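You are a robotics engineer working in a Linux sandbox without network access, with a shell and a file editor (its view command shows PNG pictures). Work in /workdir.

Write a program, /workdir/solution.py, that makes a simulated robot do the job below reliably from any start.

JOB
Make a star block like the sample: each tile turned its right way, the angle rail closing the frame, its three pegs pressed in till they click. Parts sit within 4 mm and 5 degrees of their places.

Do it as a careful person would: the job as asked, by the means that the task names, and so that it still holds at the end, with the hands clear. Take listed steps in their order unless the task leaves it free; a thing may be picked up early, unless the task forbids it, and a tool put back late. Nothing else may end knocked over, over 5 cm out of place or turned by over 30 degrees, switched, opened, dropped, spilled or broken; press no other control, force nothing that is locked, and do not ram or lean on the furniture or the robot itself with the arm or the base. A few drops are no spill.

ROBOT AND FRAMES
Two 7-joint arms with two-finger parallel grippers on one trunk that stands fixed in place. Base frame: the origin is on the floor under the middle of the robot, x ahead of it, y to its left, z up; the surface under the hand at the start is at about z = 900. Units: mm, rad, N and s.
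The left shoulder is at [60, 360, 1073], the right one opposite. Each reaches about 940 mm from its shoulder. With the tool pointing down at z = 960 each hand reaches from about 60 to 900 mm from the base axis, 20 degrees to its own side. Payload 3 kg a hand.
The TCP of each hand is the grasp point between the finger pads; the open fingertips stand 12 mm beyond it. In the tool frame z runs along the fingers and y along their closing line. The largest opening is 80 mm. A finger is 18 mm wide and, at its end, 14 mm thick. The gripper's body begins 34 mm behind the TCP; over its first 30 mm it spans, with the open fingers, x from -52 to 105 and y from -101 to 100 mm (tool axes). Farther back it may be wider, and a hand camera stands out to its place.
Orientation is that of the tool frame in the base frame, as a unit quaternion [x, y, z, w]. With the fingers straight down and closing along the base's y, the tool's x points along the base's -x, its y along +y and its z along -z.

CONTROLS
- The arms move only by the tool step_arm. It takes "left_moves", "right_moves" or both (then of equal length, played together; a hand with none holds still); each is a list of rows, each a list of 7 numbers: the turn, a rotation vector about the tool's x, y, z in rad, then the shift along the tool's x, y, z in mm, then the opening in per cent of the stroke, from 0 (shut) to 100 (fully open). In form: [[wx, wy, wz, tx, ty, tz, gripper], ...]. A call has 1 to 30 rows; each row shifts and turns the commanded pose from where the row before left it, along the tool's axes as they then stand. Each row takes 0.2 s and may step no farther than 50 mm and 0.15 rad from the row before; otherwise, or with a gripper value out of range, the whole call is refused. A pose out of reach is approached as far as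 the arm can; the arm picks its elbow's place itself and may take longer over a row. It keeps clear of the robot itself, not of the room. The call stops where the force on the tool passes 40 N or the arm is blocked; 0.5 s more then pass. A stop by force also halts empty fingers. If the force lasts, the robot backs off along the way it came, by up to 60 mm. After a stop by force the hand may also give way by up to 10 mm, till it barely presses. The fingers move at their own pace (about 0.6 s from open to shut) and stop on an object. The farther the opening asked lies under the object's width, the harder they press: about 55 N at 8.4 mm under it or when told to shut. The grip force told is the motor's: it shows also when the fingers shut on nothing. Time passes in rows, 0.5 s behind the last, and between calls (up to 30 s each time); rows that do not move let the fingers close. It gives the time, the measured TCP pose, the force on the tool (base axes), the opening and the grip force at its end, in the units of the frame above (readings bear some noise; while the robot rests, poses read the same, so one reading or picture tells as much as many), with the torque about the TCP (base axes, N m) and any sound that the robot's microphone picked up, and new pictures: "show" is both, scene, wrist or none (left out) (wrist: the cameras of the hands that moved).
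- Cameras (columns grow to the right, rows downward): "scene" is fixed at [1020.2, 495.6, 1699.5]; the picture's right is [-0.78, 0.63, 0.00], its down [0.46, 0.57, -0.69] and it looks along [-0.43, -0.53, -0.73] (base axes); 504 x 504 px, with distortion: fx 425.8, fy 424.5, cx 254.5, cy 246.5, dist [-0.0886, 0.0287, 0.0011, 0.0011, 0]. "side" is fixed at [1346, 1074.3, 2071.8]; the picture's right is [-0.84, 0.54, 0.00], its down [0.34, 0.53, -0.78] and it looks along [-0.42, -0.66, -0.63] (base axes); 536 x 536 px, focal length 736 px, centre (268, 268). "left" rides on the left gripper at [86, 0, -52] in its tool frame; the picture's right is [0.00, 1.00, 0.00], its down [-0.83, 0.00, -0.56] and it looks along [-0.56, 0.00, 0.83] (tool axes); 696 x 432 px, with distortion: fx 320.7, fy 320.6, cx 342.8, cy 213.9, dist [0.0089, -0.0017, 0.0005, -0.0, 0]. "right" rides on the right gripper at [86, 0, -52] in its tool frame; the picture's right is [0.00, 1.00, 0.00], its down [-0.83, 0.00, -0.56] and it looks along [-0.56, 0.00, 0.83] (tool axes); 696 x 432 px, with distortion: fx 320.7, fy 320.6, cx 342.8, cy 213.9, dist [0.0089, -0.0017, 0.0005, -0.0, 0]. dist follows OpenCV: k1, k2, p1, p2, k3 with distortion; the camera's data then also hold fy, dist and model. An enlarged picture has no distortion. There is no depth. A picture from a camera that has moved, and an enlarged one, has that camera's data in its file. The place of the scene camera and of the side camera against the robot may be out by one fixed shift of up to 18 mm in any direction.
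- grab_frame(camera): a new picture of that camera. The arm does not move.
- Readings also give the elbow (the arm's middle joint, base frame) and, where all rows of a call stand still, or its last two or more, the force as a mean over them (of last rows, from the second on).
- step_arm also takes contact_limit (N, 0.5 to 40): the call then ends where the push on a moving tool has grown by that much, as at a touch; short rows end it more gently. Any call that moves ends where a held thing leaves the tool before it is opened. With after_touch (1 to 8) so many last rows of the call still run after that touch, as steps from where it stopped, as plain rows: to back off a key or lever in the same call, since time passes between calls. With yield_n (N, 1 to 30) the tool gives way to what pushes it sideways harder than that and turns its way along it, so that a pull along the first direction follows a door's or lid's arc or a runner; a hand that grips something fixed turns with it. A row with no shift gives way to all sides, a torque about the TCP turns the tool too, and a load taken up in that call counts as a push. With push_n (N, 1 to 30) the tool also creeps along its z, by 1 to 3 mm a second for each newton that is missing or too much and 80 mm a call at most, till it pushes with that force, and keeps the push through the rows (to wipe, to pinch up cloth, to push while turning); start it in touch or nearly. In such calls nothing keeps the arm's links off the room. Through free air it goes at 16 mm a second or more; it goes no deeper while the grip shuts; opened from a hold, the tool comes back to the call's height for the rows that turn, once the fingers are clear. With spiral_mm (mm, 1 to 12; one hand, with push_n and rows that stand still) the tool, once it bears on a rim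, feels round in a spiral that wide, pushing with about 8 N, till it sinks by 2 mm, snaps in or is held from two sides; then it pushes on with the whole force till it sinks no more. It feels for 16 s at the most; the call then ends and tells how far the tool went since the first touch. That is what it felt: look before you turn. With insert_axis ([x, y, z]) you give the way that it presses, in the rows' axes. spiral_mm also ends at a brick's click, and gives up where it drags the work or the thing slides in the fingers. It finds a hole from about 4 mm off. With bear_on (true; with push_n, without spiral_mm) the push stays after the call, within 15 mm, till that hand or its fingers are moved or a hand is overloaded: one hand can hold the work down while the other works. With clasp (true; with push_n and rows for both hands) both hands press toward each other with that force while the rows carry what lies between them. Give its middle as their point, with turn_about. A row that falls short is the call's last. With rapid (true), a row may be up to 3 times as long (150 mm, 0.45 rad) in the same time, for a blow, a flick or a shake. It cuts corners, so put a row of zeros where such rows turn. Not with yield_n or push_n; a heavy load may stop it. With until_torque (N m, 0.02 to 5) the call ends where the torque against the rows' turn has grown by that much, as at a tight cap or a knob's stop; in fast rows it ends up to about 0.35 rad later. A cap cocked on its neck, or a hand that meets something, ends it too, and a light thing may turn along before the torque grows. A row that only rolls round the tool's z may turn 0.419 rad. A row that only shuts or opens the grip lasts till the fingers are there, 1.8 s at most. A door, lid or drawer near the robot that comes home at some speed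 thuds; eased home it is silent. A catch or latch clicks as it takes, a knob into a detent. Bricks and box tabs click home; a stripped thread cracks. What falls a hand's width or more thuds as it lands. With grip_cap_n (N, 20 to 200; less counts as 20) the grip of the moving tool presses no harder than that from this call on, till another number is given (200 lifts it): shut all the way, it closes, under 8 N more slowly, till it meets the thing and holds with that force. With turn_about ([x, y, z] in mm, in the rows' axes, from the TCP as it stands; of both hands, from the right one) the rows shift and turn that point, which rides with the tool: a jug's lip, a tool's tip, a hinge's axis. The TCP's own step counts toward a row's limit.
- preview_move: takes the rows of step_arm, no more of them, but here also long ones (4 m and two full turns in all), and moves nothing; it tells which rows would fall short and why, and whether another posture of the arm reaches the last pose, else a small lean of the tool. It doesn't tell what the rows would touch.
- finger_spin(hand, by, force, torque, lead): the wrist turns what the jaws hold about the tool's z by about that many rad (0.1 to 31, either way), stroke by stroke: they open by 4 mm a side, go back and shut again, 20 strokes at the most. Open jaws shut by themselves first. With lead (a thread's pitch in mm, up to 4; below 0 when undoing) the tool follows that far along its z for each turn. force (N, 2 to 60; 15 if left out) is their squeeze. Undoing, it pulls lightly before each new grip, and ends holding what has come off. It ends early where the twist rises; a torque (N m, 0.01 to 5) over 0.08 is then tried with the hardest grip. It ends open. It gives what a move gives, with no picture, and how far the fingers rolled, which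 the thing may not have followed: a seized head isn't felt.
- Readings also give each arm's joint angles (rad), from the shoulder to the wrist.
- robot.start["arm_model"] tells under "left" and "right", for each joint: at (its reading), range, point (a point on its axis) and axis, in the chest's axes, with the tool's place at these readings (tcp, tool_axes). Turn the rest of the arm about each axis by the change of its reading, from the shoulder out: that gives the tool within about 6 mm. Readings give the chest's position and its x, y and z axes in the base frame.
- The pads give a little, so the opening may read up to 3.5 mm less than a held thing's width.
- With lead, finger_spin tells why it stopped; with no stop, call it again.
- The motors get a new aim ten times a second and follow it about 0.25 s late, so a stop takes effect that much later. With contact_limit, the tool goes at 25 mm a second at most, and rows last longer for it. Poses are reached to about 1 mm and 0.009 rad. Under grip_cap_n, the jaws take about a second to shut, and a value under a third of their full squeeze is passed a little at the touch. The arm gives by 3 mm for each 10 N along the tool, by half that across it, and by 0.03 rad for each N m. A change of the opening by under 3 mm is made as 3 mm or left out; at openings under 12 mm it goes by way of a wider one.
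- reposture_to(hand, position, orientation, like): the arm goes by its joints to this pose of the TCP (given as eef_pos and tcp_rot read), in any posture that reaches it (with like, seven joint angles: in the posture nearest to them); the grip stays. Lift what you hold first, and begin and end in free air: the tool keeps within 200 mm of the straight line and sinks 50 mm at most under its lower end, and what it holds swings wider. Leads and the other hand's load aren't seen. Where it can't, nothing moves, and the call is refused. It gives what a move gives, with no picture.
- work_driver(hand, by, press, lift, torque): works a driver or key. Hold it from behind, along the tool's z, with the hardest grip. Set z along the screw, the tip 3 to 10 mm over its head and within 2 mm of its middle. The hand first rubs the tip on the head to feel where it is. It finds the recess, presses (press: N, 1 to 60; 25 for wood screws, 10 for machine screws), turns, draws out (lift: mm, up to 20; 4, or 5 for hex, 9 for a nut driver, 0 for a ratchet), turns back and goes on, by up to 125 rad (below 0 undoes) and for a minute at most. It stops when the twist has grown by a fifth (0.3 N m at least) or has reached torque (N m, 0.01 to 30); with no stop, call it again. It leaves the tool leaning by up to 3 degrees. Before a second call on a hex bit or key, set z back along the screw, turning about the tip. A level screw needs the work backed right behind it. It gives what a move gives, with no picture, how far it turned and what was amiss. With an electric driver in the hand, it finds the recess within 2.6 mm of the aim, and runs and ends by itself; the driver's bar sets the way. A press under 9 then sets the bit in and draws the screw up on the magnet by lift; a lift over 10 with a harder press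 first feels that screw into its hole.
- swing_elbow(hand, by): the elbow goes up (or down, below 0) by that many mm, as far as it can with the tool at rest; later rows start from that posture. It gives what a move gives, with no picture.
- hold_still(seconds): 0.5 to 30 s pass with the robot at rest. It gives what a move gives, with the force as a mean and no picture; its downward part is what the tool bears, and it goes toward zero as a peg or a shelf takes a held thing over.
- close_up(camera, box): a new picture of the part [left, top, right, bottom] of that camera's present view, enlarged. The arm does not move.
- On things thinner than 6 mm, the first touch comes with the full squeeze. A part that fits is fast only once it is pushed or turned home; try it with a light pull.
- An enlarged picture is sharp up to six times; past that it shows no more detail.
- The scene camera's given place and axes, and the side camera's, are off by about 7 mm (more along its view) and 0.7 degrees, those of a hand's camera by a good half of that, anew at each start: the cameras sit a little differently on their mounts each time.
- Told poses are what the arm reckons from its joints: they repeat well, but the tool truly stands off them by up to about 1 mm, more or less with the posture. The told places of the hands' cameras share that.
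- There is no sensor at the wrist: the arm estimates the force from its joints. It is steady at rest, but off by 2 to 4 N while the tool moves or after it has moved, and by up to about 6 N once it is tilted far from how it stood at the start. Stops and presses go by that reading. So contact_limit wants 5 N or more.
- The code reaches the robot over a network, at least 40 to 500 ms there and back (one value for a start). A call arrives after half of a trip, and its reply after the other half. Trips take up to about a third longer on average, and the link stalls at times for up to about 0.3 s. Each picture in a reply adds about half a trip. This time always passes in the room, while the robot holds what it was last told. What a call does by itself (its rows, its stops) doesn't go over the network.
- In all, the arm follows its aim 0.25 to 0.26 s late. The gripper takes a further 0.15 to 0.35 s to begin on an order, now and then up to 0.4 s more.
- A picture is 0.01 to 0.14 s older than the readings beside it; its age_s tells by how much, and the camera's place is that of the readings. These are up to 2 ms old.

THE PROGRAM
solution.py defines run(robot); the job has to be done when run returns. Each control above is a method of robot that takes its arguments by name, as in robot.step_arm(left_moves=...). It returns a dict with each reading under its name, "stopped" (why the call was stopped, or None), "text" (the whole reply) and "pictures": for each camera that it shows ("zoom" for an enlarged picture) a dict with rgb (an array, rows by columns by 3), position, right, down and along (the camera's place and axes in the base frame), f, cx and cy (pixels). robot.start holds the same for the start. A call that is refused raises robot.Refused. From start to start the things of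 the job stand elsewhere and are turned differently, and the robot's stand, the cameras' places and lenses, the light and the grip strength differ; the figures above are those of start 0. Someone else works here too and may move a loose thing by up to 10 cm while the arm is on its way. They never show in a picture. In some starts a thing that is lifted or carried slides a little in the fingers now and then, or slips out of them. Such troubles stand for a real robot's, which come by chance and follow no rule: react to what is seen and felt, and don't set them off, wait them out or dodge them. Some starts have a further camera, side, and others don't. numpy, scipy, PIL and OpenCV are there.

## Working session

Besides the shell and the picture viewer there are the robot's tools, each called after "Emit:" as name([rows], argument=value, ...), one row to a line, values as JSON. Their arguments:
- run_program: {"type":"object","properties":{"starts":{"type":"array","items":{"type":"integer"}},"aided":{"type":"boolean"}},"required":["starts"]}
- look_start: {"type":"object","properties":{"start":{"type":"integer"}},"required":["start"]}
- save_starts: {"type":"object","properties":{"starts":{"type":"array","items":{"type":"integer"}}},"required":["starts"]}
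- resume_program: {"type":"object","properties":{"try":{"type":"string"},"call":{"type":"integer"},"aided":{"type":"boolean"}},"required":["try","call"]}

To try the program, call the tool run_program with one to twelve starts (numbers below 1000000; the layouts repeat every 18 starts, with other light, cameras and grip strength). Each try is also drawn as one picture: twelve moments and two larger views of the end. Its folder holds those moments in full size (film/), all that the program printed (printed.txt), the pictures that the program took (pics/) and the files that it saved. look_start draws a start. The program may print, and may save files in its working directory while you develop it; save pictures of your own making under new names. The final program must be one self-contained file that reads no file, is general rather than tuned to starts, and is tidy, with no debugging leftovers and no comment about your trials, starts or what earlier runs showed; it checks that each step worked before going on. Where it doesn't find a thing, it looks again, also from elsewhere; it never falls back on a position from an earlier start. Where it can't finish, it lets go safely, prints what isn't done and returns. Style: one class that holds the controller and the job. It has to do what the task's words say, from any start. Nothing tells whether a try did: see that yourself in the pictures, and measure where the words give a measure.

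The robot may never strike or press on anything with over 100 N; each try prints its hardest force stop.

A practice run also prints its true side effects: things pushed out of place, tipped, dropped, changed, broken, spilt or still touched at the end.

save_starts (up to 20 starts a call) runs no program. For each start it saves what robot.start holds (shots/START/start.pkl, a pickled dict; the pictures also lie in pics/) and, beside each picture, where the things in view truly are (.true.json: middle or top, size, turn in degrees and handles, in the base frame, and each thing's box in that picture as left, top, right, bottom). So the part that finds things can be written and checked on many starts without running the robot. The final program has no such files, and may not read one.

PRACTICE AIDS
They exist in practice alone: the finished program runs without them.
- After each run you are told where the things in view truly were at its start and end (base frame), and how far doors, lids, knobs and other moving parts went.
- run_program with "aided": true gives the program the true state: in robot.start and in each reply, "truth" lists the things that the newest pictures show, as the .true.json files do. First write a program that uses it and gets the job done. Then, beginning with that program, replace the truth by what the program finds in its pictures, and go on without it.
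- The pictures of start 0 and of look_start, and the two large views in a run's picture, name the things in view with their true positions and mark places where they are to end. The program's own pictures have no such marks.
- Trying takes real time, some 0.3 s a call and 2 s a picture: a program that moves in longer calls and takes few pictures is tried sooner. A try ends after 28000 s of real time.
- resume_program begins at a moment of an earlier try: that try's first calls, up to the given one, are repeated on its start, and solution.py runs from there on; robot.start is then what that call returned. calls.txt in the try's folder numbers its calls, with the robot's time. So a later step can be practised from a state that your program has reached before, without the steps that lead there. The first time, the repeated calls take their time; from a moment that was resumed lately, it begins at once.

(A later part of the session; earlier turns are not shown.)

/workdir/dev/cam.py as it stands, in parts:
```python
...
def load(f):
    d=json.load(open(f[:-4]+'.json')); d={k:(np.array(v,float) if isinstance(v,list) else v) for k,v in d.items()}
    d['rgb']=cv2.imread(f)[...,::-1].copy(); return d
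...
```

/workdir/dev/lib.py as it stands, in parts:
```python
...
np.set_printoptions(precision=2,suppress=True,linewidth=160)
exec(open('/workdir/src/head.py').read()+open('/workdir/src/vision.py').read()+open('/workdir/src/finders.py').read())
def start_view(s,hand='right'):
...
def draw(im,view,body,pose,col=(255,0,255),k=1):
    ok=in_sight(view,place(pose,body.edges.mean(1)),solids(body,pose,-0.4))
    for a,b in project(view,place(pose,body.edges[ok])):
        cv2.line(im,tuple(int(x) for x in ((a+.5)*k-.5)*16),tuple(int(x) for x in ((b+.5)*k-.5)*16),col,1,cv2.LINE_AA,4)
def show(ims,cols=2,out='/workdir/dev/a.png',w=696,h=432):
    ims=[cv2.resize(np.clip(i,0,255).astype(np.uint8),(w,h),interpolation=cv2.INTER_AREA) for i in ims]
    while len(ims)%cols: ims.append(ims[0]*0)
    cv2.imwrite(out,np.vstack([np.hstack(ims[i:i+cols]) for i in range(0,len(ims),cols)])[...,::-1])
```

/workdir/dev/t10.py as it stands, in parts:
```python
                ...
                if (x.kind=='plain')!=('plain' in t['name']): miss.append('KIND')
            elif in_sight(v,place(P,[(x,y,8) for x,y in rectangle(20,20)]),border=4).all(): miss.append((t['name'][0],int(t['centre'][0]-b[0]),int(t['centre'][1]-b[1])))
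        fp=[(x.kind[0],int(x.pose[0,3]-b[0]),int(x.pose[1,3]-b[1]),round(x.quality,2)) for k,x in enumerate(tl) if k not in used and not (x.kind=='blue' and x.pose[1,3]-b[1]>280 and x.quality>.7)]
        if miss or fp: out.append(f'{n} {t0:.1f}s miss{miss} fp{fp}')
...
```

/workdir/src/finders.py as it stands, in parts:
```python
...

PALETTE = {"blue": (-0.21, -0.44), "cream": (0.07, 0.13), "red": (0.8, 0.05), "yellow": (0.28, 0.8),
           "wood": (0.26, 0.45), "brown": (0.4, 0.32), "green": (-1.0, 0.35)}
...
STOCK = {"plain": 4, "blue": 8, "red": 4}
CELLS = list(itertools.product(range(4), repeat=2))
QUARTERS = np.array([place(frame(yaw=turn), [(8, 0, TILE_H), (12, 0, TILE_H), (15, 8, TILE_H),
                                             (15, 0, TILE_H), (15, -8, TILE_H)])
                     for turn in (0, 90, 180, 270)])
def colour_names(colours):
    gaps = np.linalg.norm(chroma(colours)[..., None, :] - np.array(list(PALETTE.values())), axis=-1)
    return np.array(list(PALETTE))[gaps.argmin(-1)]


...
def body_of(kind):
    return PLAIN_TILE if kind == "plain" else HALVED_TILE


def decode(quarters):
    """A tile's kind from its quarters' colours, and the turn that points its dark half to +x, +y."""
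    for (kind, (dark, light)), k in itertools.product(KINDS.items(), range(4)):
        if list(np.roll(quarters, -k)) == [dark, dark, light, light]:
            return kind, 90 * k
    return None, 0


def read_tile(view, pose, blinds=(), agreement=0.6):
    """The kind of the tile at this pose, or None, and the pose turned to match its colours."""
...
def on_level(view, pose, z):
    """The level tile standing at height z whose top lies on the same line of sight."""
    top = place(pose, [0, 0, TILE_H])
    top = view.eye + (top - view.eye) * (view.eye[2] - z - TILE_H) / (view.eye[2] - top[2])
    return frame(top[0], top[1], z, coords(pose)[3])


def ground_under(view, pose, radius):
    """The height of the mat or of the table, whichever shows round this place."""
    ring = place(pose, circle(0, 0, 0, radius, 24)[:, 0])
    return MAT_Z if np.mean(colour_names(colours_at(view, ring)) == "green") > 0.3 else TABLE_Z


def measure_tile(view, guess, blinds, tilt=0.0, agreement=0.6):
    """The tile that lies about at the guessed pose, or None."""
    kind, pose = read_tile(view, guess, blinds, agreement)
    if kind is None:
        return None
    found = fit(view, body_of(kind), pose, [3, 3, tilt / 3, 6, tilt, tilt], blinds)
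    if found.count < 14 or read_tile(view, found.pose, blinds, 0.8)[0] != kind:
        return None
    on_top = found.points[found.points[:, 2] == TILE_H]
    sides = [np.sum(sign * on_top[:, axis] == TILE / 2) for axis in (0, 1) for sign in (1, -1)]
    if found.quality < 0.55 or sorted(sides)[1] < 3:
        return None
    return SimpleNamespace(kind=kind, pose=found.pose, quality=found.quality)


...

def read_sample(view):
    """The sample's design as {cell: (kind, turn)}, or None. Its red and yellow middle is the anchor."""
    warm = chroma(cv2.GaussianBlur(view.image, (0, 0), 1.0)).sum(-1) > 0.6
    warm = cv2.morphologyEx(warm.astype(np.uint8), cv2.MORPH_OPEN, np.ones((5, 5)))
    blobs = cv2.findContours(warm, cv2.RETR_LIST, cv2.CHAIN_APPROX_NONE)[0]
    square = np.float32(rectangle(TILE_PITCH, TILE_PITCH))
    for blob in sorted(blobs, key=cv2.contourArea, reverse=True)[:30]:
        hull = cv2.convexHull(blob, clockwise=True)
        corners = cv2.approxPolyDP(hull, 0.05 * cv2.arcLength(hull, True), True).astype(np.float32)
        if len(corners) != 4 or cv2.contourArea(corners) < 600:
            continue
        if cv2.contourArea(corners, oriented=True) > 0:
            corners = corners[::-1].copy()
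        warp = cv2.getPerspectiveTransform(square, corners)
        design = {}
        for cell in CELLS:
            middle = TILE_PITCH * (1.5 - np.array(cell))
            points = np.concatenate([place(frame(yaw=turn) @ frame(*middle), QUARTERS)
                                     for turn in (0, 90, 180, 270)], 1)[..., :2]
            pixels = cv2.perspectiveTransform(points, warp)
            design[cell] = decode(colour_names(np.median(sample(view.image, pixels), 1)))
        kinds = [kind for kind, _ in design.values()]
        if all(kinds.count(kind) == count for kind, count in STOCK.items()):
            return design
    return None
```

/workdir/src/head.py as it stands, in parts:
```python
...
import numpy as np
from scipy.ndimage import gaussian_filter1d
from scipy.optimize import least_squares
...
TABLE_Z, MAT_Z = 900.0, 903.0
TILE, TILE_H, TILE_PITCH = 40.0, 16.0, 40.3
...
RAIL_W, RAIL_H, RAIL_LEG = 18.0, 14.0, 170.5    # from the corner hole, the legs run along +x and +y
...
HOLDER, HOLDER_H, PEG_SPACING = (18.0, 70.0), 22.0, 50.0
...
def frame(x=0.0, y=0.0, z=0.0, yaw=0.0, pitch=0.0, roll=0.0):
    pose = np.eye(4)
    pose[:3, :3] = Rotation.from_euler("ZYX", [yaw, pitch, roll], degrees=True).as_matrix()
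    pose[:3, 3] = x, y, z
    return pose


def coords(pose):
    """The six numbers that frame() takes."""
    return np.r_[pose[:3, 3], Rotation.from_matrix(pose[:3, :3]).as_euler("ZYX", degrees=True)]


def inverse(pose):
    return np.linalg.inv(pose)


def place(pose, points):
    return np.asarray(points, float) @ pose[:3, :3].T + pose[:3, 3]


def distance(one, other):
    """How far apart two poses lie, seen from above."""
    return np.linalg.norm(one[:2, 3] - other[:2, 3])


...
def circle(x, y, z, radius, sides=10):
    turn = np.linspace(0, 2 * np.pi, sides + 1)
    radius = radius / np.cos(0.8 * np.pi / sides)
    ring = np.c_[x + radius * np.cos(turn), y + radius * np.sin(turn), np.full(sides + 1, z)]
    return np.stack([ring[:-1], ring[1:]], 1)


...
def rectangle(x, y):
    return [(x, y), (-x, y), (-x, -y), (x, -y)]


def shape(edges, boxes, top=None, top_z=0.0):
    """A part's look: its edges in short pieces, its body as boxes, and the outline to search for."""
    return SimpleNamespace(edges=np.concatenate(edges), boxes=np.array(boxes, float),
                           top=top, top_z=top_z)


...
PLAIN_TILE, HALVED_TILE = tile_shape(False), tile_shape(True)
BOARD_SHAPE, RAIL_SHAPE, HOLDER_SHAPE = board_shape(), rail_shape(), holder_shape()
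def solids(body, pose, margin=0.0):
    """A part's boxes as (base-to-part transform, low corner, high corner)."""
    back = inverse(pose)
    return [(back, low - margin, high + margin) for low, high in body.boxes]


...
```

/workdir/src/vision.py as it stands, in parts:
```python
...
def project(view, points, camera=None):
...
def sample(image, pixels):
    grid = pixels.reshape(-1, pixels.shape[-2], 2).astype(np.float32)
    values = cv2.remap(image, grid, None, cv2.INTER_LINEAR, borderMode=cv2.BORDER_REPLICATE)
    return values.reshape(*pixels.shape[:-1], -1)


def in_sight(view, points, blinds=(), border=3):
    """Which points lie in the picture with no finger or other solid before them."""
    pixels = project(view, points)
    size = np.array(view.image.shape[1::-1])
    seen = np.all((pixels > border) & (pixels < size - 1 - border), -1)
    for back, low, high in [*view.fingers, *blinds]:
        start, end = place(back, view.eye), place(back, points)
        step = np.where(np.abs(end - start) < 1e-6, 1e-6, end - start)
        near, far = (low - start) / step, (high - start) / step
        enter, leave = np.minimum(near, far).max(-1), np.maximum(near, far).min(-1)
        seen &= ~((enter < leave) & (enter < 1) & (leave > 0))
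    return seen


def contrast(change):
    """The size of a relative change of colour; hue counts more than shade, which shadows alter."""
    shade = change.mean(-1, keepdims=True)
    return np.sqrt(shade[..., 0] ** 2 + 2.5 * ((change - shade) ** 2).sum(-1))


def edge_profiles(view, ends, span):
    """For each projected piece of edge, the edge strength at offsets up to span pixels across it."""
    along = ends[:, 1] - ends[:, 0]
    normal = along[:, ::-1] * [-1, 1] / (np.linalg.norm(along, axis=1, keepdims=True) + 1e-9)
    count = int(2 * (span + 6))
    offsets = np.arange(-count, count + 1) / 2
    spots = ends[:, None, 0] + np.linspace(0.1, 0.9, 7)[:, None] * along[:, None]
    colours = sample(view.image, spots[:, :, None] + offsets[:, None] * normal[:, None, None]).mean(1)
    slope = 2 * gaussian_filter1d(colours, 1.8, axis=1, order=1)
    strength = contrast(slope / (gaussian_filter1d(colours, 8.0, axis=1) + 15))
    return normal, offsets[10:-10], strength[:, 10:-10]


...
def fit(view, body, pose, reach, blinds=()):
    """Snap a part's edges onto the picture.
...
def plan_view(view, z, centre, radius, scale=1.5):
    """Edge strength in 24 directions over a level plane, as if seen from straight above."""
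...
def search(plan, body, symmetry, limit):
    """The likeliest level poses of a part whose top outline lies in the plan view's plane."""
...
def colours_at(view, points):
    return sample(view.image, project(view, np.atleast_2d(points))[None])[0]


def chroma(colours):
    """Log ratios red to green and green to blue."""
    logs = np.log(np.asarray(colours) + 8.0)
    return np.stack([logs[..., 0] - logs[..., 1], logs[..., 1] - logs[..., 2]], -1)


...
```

```bash
cd /workdir && cat > dev/t11.py <<'EOF'
exec(open('/workdir/dev/lib.py').read())
D=pickle.load(open('dev/data.pkl','rb'))
cases=[('0','surveyR',-93,-221),('3','over',-19,180),('3','over',-19,-221),('29','surveyL',55,180),('17','holder',-207,217),('26','tile7',-93,-221),('3','tile7',-19,-221),('12','surveyL',-19,-221),('14','surveyR',-180,207),('29','surveyL',56,-221),('26','surveyR',-195,185),('5','surveyR',-212,-193)]
ims=[]
for s,n,x,y in cases:
    d=D[s]; v=d['views'][n]; v.image=v.image.astype(np.float32)
    b=[t for t in d['truth'] if 'board' in t['name']][0]['centre']
    t=min(d['truth'],key=lambda t:np.hypot(t['centre'][0]-b[0]-x,t['centre'][1]-b[1]-y))
    P=frame(t['centre'][0],t['centre'][1],t['centre'][2]-8,t['yaw'])
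    c=colours_at(v,place(P,QUARTERS[:,1])); print(s,n,chroma(c).round(2).tolist(),c.mean(1).round(),'%.2f'%fit(v,PLAIN_TILE,P,[3,3,0,6,0,0]).quality)
    u=project(v,place(P,[0,0,16])); ims.append(cv2.resize(cv2.getRectSubPix(v.image,(120,120),tuple(u)),(300,300)))
show(ims,4,w=300,h=300)
EOF
python3 dev/t11.py
```

```text
0 surveyR [[1.1399999856948853, 0.1599999964237213], [1.1100000143051147, 0.17000000178813934], [0.4000000059604645, 1.2000000476837158], [0.4000000059604645, 1.1799999475479126]] [55. 60. 94. 90.] 0.61
3 over [[1.1200000047683716, 0.019999999552965164], [1.1200000047683716, -0.019999999552965164], [0.25999999046325684, 1.1299999952316284], [0.2800000011920929, 1.159999966621399]] [ 68.  73. 119. 107.] 0.61
3 over [[0.05999999865889549, 0.07999999821186066], [0.05999999865889549, 0.09000000357627869], [0.05999999865889549, 0.09000000357627869], [0.05000000074505806, 0.07999999821186066]] [184. 184. 191. 179.] 0.72
29 surveyL [[1.190000057220459, 0.019999999552965164], [1.1699999570846558, 0.019999999552965164], [0.28999999165534973, 1.2000000476837158], [0.3100000023841858, 1.25]] [ 63.  63. 114. 107.] 0.69
17 holder [[0.07999999821186066, 0.11999999731779099], [0.07999999821186066, 0.12999999523162842], [0.07999999821186066, 0.12999999523162842], [0.07999999821186066, 0.11999999731779099]] [163. 168. 165. 163.] 0.89
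26 tile7 [[1.2899999618530273, 0.14000000059604645], [1.190000057220459, 0.10999999940395355], [0.28999999165534973, 1.4600000381469727], [0.33000001311302185, 1.1299999952316284]] [19. 38. 88. 47.] 0.83
3 tile7 [[0.05999999865889549, 0.09000000357627869], [0.05999999865889549, 0.07999999821186066], [0.05999999865889549, 0.09000000357627869], [0.05999999865889549, 0.07000000029802322]] [194. 187. 199. 188.] 0.78
12 surveyL [[0.05999999865889549, 0.11999999731779099], [0.05000000074505806, 0.10999999940395355], [0.07000000029802322, 0.12999999523162842], [0.05000000074505806, 0.11999999731779099]] [177. 170. 186. 171.] 0.96
14 surveyR [[0.07999999821186066, 0.15000000596046448], [0.09000000357627869, 0.1599999964237213], [0.09000000357627869, 0.1599999964237213], [0.09000000357627869, 0.15000000596046448]] [182. 180. 180. 179.] 0.96
29 surveyL [[-0.25999999046325684, -0.5299999713897705], [-0.25, -0.5400000214576721], [0.07000000029802322, 0.10000000149011612], [0.07000000029802322, 0.10000000149011612]] [ 84.  85. 213. 213.] 0.92
26 surveyR [[0.029999999329447746, 0.10000000149011612], [0.029999999329447746, 0.09000000357627869], [0.029999999329447746, 0.09000000357627869], [0.029999999329447746, 0.10000000149011612]] [226. 229. 228. 230.] 1.00
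5 surveyR [[0.8299999833106995, 0.029999999329447746], [0.8199999928474426, 0.03999999910593033], [0.10000000149011612, 0.6200000047683716], [0.10000000149011612, 0.6399999856948853]] [148. 147. 201. 199.] 0.94
```

View /workdir/dev/a.png

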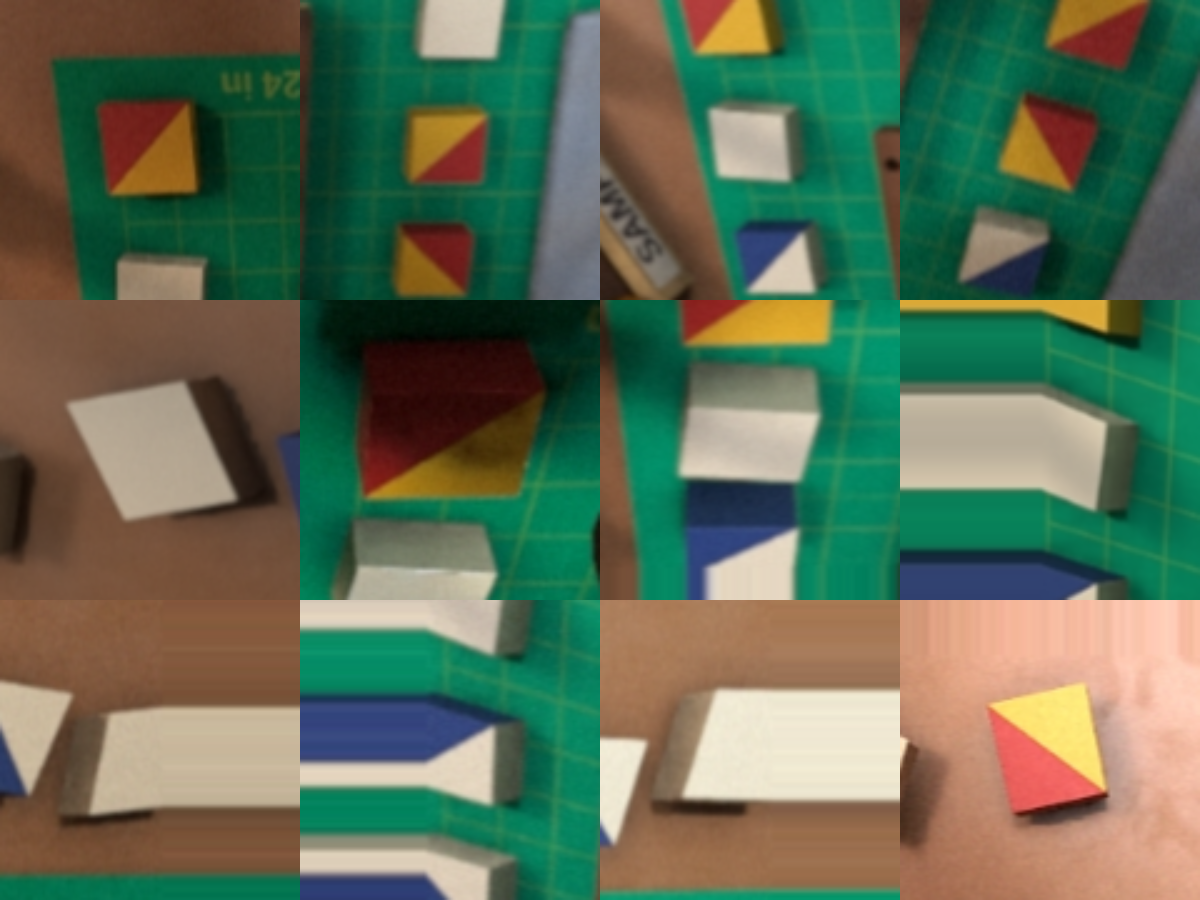

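```bash
cd /workdir && cat > dev/t11.py <<'EOF'
exec(open('/workdir/dev/lib.py').read())
D=pickle.load(open('dev/data.pkl','rb'))
cases=[('0','surveyR',-93,-221),('3','over',-19,180),('3','over',-19,-221),('29','surveyL',55,180),('17','holder',-207,217),('26','tile7',-93,-221),('3','tile7',-19,-221),('5','surveyR',-212,-193)]
ims=[]
for s,n,x,y in cases:
    d=D[s]; v=d['views'][n]; v.image=v.image.astype(np.float32)
    b=[t for t in d['truth'] if 'board' in t['name']][0]['centre']
    t=min(d['truth'],key=lambda t:np.hypot(t['centre'][0]-b[0]-x,t['centre'][1]-b[1]-y))
    P=frame(t['centre'][0],t['centre'][1],t['centre'][2]-8,t['yaw'])
    c=search(plan_view(v,917.5,(b[0]-60,b[1]+30),400),PLAIN_TILE,90,400)
    k=min(range(len(c)),key=lambda k:distance(c[k],P)); g=c[k]
    kind,G=read_tile(v,g); G=on_level(v,G,ground_under(v,G,34)); f=fit(v,body_of(kind),G,[3,3,0,6,0,0])
    print(s,n,len(c),k,coords(inverse(P)@g)[:4],kind,coords(inverse(P)@f.pose)[:4],'%.2f'%f.quality,f.count)
    im=cv2.resize(v.image,None,fx=5,fy=5).astype(np.uint8); draw(im,v,body_of(kind),f.pose,k=5)
    for p in f.pixels: cv2.circle(im,tuple(int(q) for q in (p+.5)*5-.5),2,(0,255,255),-1)
    u=project(v,place(P,[0,0,16]))*5; ims.append(cv2.getRectSubPix(im,(350,350),tuple(u)))
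show(ims,4,w=350,h=350)
EOF
python3 dev/t11.py
```

```text
0 surveyR 400 0 [  1.02   0.46  -1.5  178.  ] red [ 0.42  1.03  0.   -0.13] 0.68 28
3 over 400 6 [-1.59 -2.45 -1.5  -2.  ] red [ 0.29 -0.3   0.   -1.63] 0.68 30
3 over 400 2 [  1.45   0.63  -1.5  -92.5 ] plain [  2.78  -0.92   0.   -91.25] 0.72 26
29 surveyL 400 7 [ -2.49   0.54  -1.5  -83.5 ] red [-1.54  1.17  0.    0.42] 0.59 26
17 holder 98 1 [ -0.93  -2.38   1.5  177.5 ] plain [ -1.11  -0.85   0.   179.33] 0.89 32
26 tile7 114 6 [  -3.48    0.62   -1.5  -174.5 ] red [ 0.99  0.34  0.   -0.43] 0.82 36
3 tile7 141 5 [ -0.04   0.5   -1.5  -92.5 ] plain [  1.61   1.58   0.   -91.  ] 0.78 28
5 surveyR 400 12 [-0.1  -0.49  1.5  94.  ] None [ 0.59 -0.4   0.   90.11] 0.78 31
```

View /workdir/dev/a.png

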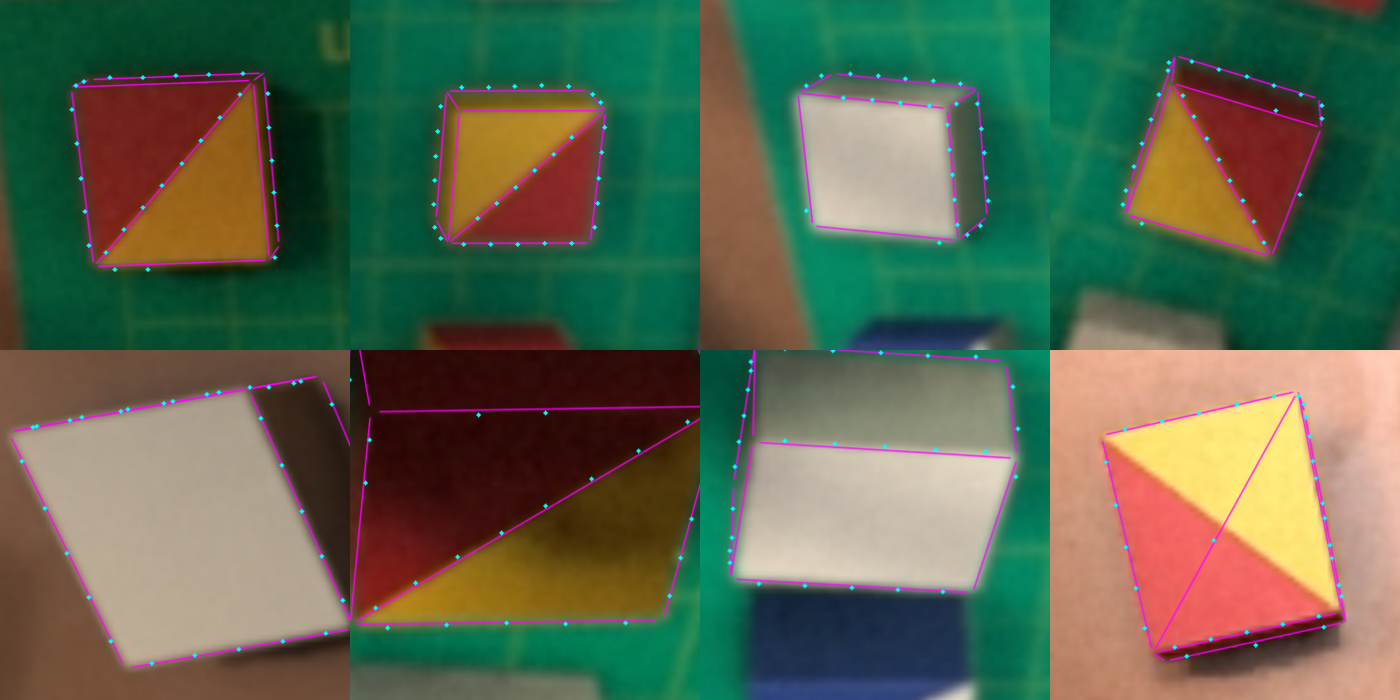

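```bash
cd /workdir && cat > dev/t12.py <<'EOF'
exec(open('/workdir/dev/lib.py').read())
from scipy.ndimage import maximum_filter1d
D=pickle.load(open('dev/data.pkl','rb'))
old=edge_profiles
def make(g,win):
    def edge_profiles(view, ends, span):
        along = ends[:, 1] - ends[:, 0]
        normal = along[:, ::-1] * [-1, 1] / (np.linalg.norm(along, axis=1, keepdims=True) + 1e-9)
        count = int(2 * (span + 6))
        offsets = np.arange(-count, count + 1) / 2
        spots = ends[:, None, 0] + np.linspace(0.1, 0.9, 7)[:, None] * along[:, None]
        light = ((sample(view.image, spots[:, :, None] + offsets[:, None] * normal[:, None, None])+15)**g).mean(1)
        slope = 2 * gaussian_filter1d(light, 1.8, axis=1, order=1)
        strength = contrast(slope / maximum_filter1d(light, win, axis=1))/g**0.7
        return normal, offsets[10:-10], strength[:, 10:-10]
    return edge_profiles
for name,fn in (('old',old),('1',make(1,17)),('1.6',make(1.6,17)),('2.2',make(2.2,17)),('2.2w',make(2.2,13))):
    edge_profiles=fn; R={'mat':[],'table':[]}; Q=[]; BQ=[]; BZ=[]
    for s,d in D.items():
        b=[x for x in d['truth'] if 'board' in x['name']][0]['centre']; B=frame(b[0],b[1],903)
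        for n in ('cal0','cal90','lcal-10'):
            v=d['views'][n]; v.image=v.image.astype(np.float32); f=fit(v,BOARD_SHAPE,B,[3,3,3,1,1,1]); BQ.append(f.quality)
        for n in ('over','surveyR','tile1'):
            v=d['views'][n]; v.image=v.image.astype(np.float32)
            for t in d['truth']:
                if 'board' in t['name']: continue
                P=frame(t['centre'][0],t['centre'][1],t['centre'][2]-8,t['yaw'])
                if not in_sight(v,place(P,[(x,y,16) for x,y in rectangle(20,20)]),border=8).all(): continue
                f=fit(v,PLAIN_TILE,P,[3,3,0,4,0,0])
                if not f.count: continue
                Q.append(f.quality); top=f.points[:,2]==16
                pr=project(v,place(f.pose,f.points[top])); c=project(v,place(f.pose,[0,0,16]))
                o=(pr-c)/np.linalg.norm(pr-c,axis=1)[:,None]
                R['mat' if t['centre'][2]>910 else 'table'].append(np.mean(((f.pixels[top]-pr)*o).sum(1)))
    print(name,{k:np.percentile(r,[10,50,90]) for k,r in R.items()},np.percentile(Q,[1,10,50]),np.percentile(BQ,[0,10,50]))
EOF
python3 dev/t12.py
```

```text
old {'mat': array([nan, nan, nan]), 'table': array([-0.07,  0.09,  0.24])} [0.56 0.75 0.9 ] [0.73 0.83 0.92]
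1 {'mat': array([0.05, 0.15, 0.31]), 'table': array([-0.15,  0.05,  0.19])} [0.66 0.81 0.92] [0.72 0.86 0.95]
1.6 {'mat': array([-0.13,  0.02,  0.17]), 'table': array([-0.22, -0.02,  0.1 ])} [0.68 0.81 0.92] [0.75 0.85 0.95]
2.2 {'mat': array([-0.21, -0.06,  0.11]), 'table': array([-0.29, -0.08,  0.06])} [0.69 0.81 0.91] [0.79 0.83 0.92]
2.2w {'mat': array([-0.24, -0.06,  0.11]), 'table': array([-0.28, -0.07,  0.08])} [0.7  0.82 0.92] [0.77 0.84 0.95]
numpy/_core/fromnumeric.py:3860: RuntimeWarning: Mean of empty slice.
  return _methods._mean(a, axis=axis, dtype=dtype,
numpy/_core/_methods.py:144: RuntimeWarning: invalid value encountered in scalar divide
  ret = ret.dtype.type(ret / rcount)
```

```bash
cd /workdir && python3 - <<'EOF'
v=open('src/vision.py').read()
v=v.replace('''    colours = sample(view.image, spots[:, :, None] + offsets[:, None] * normal[:, None, None]).mean(1)
    slope = 2 * gaussian_filter1d(colours, 1.8, axis=1, order=1)
    strength = contrast(slope / (gaussian_filter1d(colours, 8.0, axis=1) + 15))
''','''    colours = sample(view.image, spots[:, :, None] + offsets[:, None] * normal[:, None, None])
    light = ((colours + 15) ** 1.8).mean(1)     # a lens blurs light, not pixel values
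    slope = gaussian_filter1d(light, 1.8, axis=1, order=1)
    strength = contrast(1.33 * slope / maximum_filter1d(light, 15, axis=1))
''')
v=v.replace('''def in_sight(view, points, blinds=(), border=3):
    """Which points lie in the picture with no finger or other solid before them."""
    pixels = project(view, points)
    size = np.array(view.image.shape[1::-1])
    seen = np.all((pixels > border) & (pixels < size - 1 - border), -1)
''','''def in_frame(view, points, border=3):
    pixels = project(view, points)
    return np.all((pixels > border) & (pixels < np.array(view.image.shape[1::-1]) - 1 - border), -1)


def in_sight(view, points, blinds=(), border=3):
    """Which points lie in the picture with no finger or other solid before them."""
    seen = in_frame(view, points, border)
''')
open('src/vision.py','w').write(v)
h=open('src/head.py').read()
h=h.replace("import gaussian_filter1d","import gaussian_filter1d, maximum_filter1d")
open('src/head.py','w').write(h)
f=open('src/finders.py').read()
f=f.replace('"yellow": (0.28, 0.8)','"yellow": (0.22, 0.76)')
f=f.replace('''    if kind is None:
        return None
    found = fit(view, body_of''','''    if kind is None or not in_frame(view, place(pose, TILE_CORNERS), 6).all():
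        return None
    found = fit(view, body_of''')
f=f.replace('''QUARTERS = np''','''TILE_CORNERS = np.array([(x, y, TILE_H) for x, y in rectangle(TILE / 2, TILE / 2)])
QUARTERS = np''')
f=f.replace("found.quality < 0.55 or sorted(sides)[1] < 3","found.quality < 0.62 or sorted(sides)[1] < 2")
open('src/finders.py','w').write(f)
t=open('dev/t10.py').read()
t=t.replace("if k not in used and","if k not in used and distance(x.pose,B@frame(-93,180))>5 and").replace("border=4","border=8")
open('dev/t10.py','w').write(t)
EOF
python3 dev/t10.py 2>&1 | sed 's/np.float64//g' | tr '\n' ' '
```

```text
0    over 0.8s miss[] fp[('p', 204, -36, (0.64))] 3    over 0.8s miss[('t', -19, 180), ('t', 55, 180)] fp[]    surveyR 0.8s miss[] fp[('p', 294, -345, (0.65))] 5    surveyR 0.7s miss[] fp[('p', 296, -342, (0.73))]    surveyL 0.7s miss[] fp[('p', 205, -30, (0.79))] 1 12    over 0.9s miss[] fp[('p', 212, 26, (0.78))]    surveyR 0.8s miss[] fp[('p', 306, -346, (0.67))] 13    surveyR 0.8s miss[] fp[('b', 71, -355, (0.64))]    holder2 0.2s miss[] fp[('p', -109, 183, (0.71))] 14    over 0.8s miss[] fp[('p', 266, -55, (0.65))] 17    holder 0.2s miss[('p', -207, 217)] fp[] 26    holder2 0.2s miss[] fp[('p', -106, 181, (0.71))] 29    surveyR 0.8s miss[('p', -195, -243)] fp[('b', 26, -374, (0.68))]    holder2 0.2s miss[] fp[('p', -107, 181, (0.65))] 43    surveyR 0.8s miss[('p', -212, -270)] fp[] [0.65 0.73 0.82 0.89 0.94] 518 [[-3.01 -1.51 -0.23  1.    2.38]  [-2.56 -1.61 -0.19  1.12  2.04]  [ 0.    0.    0.    0.    0.  ]  [-1.2  -0.75 -0.13  0.47  1.03]] 
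```

```bash
cd /workdir && cat > dev/t13.py <<'EOF'
exec(open('/workdir/dev/lib.py').read())
D=pickle.load(open('dev/data.pkl','rb'))
ims=[]
for s,n in (('12','sample'),('12','surveyR'),('1','holder'),('1','over')):
    d=D[s]; v=d['views'][n]; v.image=v.image.astype(np.float32)
    b=[t for t in d['truth'] if 'board' in t['name']][0]['centre']
    y0=100 if n in('sample','surveyR') else 700
    xs=np.arange(250,-350,-1.);ys=np.arange(y0,y0-700,-1.)
    g=np.stack(np.meshgrid(b[0]+xs,b[1]+ys,[900],indexing='ij'),-1)[:,:,0]
    im=(sample(v.image,project(v,g))*in_frame(v,g)[...,None]).astype(np.uint8)
    for i in range(50,600,100): im[i]=255; cv2.putText(im,str(int(xs[i])),(0,i-3),0,.45,(255,255,0),1)
    for j in range(0,700,100): im[:,j]=255; cv2.putText(im,str(int(ys[j])),(j+2,12),0,.45,(255,255,0),1)
    ims.append(im)
show(ims,2,w=700,h=600)
# sample pose
v=D['12']['views']['sample2']; v.image=v.image.astype(np.float32); b=[715,-275,0]
px=np.array([[123,90],[376,85],[379,342],[126,343]],float)
ob=np.array([[-80,-80,0],[-80,80,0],[80,80,0],[80,-80,0]],float)
K=np.array([[v.focal[0],0,v.centre[0]],[0,v.focal[1],v.centre[1]],[0,0,1]])
print(v.image.shape)
ok,r,t=cv2.solvePnP(ob,px*v.image.shape[1]/696,K,None); M=np.eye(4); M[:3,:3]=cv2.Rodrigues(r)[0]; M[:3,3]=t[:,0]; M=v.camera@M
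print(coords(M)-[*b,0,0,0]); print(place(M,[(x,y,0) for x,y in rectangle(99,99)])-b)
EOF
python3 dev/t13.py
```

```text
(434, 696, 3)
[  37.15 -366.33 1013.88  -69.08  -59.58    1.76]
[[ 146.54 -375.37 1100.79]
 [ 110.74 -281.72  930.04]
 [ -72.24 -357.29  926.97]
 [ -36.44 -450.93 1097.72]]
```

View /workdir/dev/a.png

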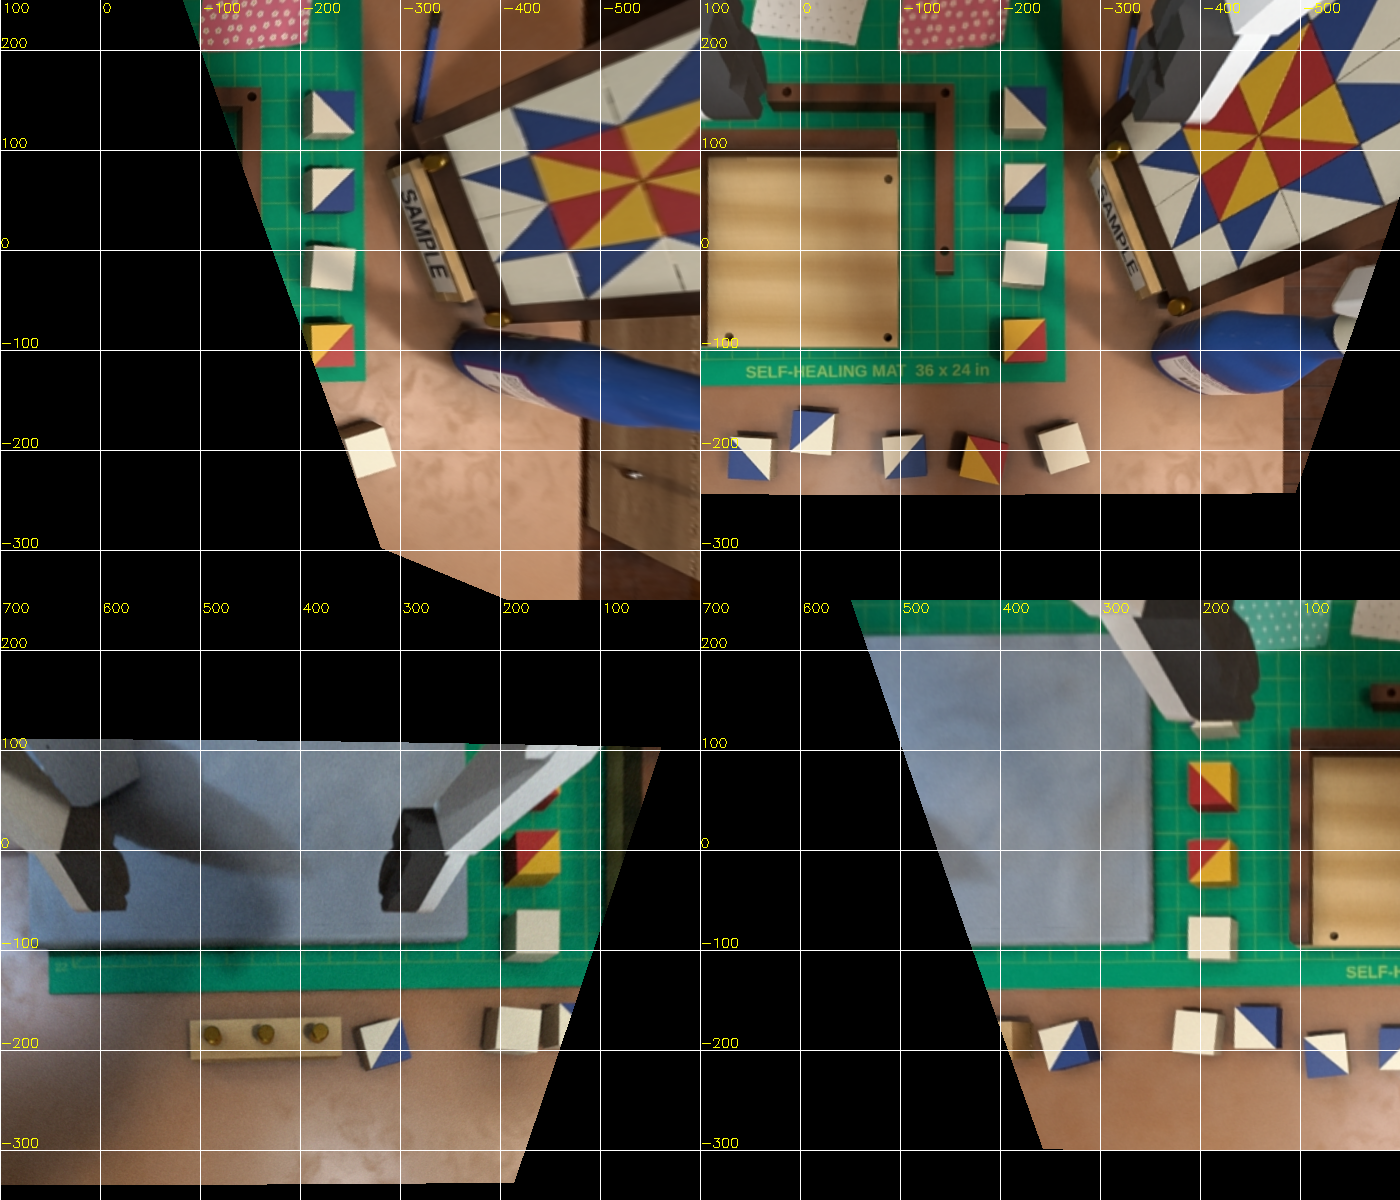

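```bash
cd /workdir
python3 - <<'EOF'
f=open('src/finders.py').read()
i=f.index('def read_sample')
f=f[:i]+'''def read_sample(view):
    """The sample's design as {cell: (kind, turn)} and the pose of its face, or None.

    Its red and yellow middle is the anchor, and its four quarters are read together.
    """
    warm = chroma(cv2.GaussianBlur(view.image, (0, 0), 1.0)).sum(-1) > 0.6
    warm = cv2.morphologyEx(warm.astype(np.uint8), cv2.MORPH_OPEN, np.ones((5, 5)))
    blobs = cv2.findContours(warm, cv2.RETR_LIST, cv2.CHAIN_APPROX_NONE)[0]
    square = np.float32(rectangle(TILE_PITCH, TILE_PITCH))
    middles = {cell: TILE_PITCH * (1.5 - np.array(cell)) for cell in CELLS}
    for blob in sorted(blobs, key=cv2.contourArea, reverse=True)[:30]:
        hull = cv2.convexHull(blob)
        corners = cv2.approxPolyDP(hull, 0.05 * cv2.arcLength(hull, True), True).astype(np.float32)
        if len(corners) != 4 or cv2.contourArea(corners) < 600:
            continue
        if cv2.contourArea(corners, oriented=True) > 0:
            corners = corners[::-1].copy()
        warp = cv2.getPerspectiveTransform(square, corners)
        design = {}
        for cell in CELLS:
            points = np.concatenate([place(frame(yaw=turn) @ frame(*middles[cell]), QUARTERS)
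                                     for turn in (0, 90, 180, 270)], 1)[..., :2]
            pixels = cv2.perspectiveTransform(points, warp)
            design[cell] = decode(colour_names(np.median(sample(view.image, pixels), 1)))
        kinds = [kind for kind, _ in design.values()]
        if any(kinds.count(kind) != count for kind, count in STOCK.items()):
            continue
        edges = np.concatenate([place(frame(*middles[cell], -TILE_H, turn), body_of(kind).edges)
                                for cell, (kind, turn) in design.items()])
        face = shape([edges[np.abs(edges[:, :, 2]).max(1) < 0.1]], [])
        rays = (corners[:, 0] - view.centre) / view.focal
        _, turns, shifts, _ = cv2.solvePnPGeneric(np.c_[square, np.zeros(4)], rays, np.eye(3), None,
                                                  flags=cv2.SOLVEPNP_IPPE)
        fits = []
        for turn, shift in zip(turns, shifts):
            pose = frame(*shift[:, 0])
            pose[:3, :3] = cv2.Rodrigues(turn)[0]
            rough = fit(view, face, view.camera @ pose, [2, 2, 25, 2, 12, 12])
            fits.append(fit(view, face, rough.pose, [1, 1, 10, 1, 8, 8]))
        best = max(fits, key=lambda found: found.quality)
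        if best.quality > 0.5:
            return design, best.pose
    return None


def find_rail(view, centre, radius, blinds, known=()):
    """The pose of the angle rail lying on the mat, or None."""
    plan = plan_view(view, MAT_Z + RAIL_H, centre, radius)
    spine = [(*np.roll([along, 0], k), RAIL_H) for along in range(15, 140, 8) for k in (0, 1)]
    fits = []
    for guess in [*known, *search(plan, RAIL_SHAPE, 360, 12)]:
        points = place(guess, spine)
        seen = in_sight(view, points, blinds)
        if seen.mean() > 0.5 and np.mean(colour_names(colours_at(view, points[seen])) == "green") < 0.1:
            fits.append(fit(view, RAIL_SHAPE, guess, [4, 4, 0, 2, 0, 0], blinds))
    fits = [found for found in fits if found.quality > 0.65 and found.count > 40]
    return max(fits, key=lambda found: found.count).pose if fits else None


def find_holder(view, centre, radius, blinds):
    """The pose of the block that holds the pegs, or None."""
    plan = plan_view(view, TABLE_Z + HOLDER_H, centre, radius)
    fits = [fit(view, HOLDER_SHAPE, guess, [4, 4, 0, 3, 0, 0], blinds)
            for guess in search(plan, HOLDER_SHAPE, 180, 10)]
    fits = [found for found in fits if found.quality > 0.6 and found.count > 25]
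    return max(fits, key=lambda found: found.quality).pose if fits else None
'''
open('src/finders.py','w').write(f)
EOF
cat > dev/t14.py <<'EOF'
exec(open('/workdir/dev/lib.py').read())
D=pickle.load(open('dev/data.pkl','rb'))
ims=[]
for s,d in D.items():
    V=d['views']
    for v in V.values(): v.image=v.image.astype(np.float32)
    b=[x for x in d['truth'] if 'board' in x['name']][0]['centre']; B=frame(b[0],b[1],903)
    r=[read_sample(V[n]) for n in ('sample','sample2') if n in V]
    print(s,*[x and np.r_[x[1][:3,3]-B[:3,3],x[1][:3,2]*100].round() for x in r])
    print('   ',*[None if P is None else coords(inverse(B)@P)[[0,1,3]].round(1) for P in [find_rail(V[n],b[:2],350,solids(BOARD_SHAPE,B,1)) for n in ('over','surveyR','surveyL')]+[find_holder(V[n],(b[0]-190,b[1]+400),220,[]) for n in ('surveyL','holder','holder2')]])
    for n in ('holder','holder2'):
        v=V[n]; P=find_holder(v,(b[0]-190,b[1]+400),220,[])
        if P is not None and len(ims)<8:
            im=cv2.resize(v.image,None,fx=2,fy=2).astype(np.uint8); draw(im,v,HOLDER_SHAPE,P,k=2); ims.append(cv2.getRectSubPix(im,(700,300),tuple(project(v,place(P,[0,0,20]))*2)))
show(ims,2,w=700,h=300)
EOF
python3 dev/t14.py
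```

```text
0 [  36. -367.  111.  -34.   82.   47.] [  34. -367.  113.  -33.   82.   47.]
    [ 143. -144.   90.] [ 143.4 -144.8   90.1] [ 144.2 -143.8   90. ] [-122.9  428.     0.9] [-122.2  423.8    0.7] None
3 [  37. -366.  111.  -33.   82.   47.] [  35. -367.  112.  -33.   82.   47.]
    [ 141.6 -144.9   89.6] [ 143.  -145.2   89.7] [ 141.3 -144.3   89.7] [-122.7  502.6    0.6] [-123.1  448.1    0.7] None
5 [  36. -366.  112.  -34.   81.   47.] [  35. -366.  113.  -33.   82.   47.]
    [ 143.2 -141.6   90.3] [ 143.4 -143.    90.4] [ 146.  -142.3   90.3] [-122.2  307.2    1.3] None None
1 [  36. -365.  110.  -33.   81.   48.] [  36. -365.  111.  -33.   82.   47.]
    [ 142.9 -143.9   89.7] [ 144.4 -144.2   89.8] [ 142.4 -143.    89.7] [-122.9  486.3    0.7] [-132.9  515.6    0.7] None
12 [  36. -365.  111.  -33.   82.   47.] [  37. -365.  112.  -33.   82.   47.]
    None [ 143.9 -144.9   89.8] [ 142.7 -144.3   89.8] [-123.6  503.5    0.6] None [-212.6  427.2    0.8]
13 [  36. -366.  111.  -33.   82.   47.] [  36. -365.  112.  -33.   82.   47.]
    [ 143.  -144.2   89.9] [ 143.4 -144.5   90. ] [ 143.1 -143.6   89.9] [-121.3  359.7    0.7] [-121.5  307.4    0.7] [-138.2  449.3    0.6]
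14 [  35. -366.  111.  -34.   82.   47.] [  36. -365.  111.  -33.   82.   47.]
    [ 140.9 -147.3   89.4] [ 143.1 -146.6   89.4] [ 139.1 -145.    89.3] [-42.8 216.2  89.2] [-122.5  423.6    0.6] [-199.8  409.5  177.2]
17 [  36. -366.  111.  -33.   82.   47.] [  36. -366.  111.  -33.   82.   47.]
    [ 142.2 -145.9   89.4] [ 143.9 -145.4   89.7] [ 141.3 -144.1   89.6] [-42.7 216.7  90. ] [-120.6  350.4    0.6] [-209.6  389.5    3. ]
26 [  36. -366.  111.  -33.   82.   47.] [  37. -366.  112.  -34.   82.   47.]
    [ 143.3 -143.1   90.1] [ 143.3 -143.6   90.2] [ 143.6 -141.9   90.1] [-125.   478.7    1. ] [-119.9  306.8    1.3] [-187.9  390.8    5.5]
29 [  36. -366.  113.  -33.   82.   46.] [  36. -366.  113.  -33.   82.   47.]
    [ 143.8 -144.8   90.3] [ 143.2 -144.8   90.2] [ 144.9 -144.7   90.2] [-125.2  472.1    1. ] [-123.4  471.9    1.1] None
43 [  35. -366.  113.  -33.   82.   47.] [  36. -366.  113.  -33.   82.   47.]
    [ 142.9 -146.5   89.8] [ 142.9 -145.9   89.8] [ 142.4 -145.9   89.8] [-43.7 215.5  89.9] [-122.5  420.6    0.9] None
```

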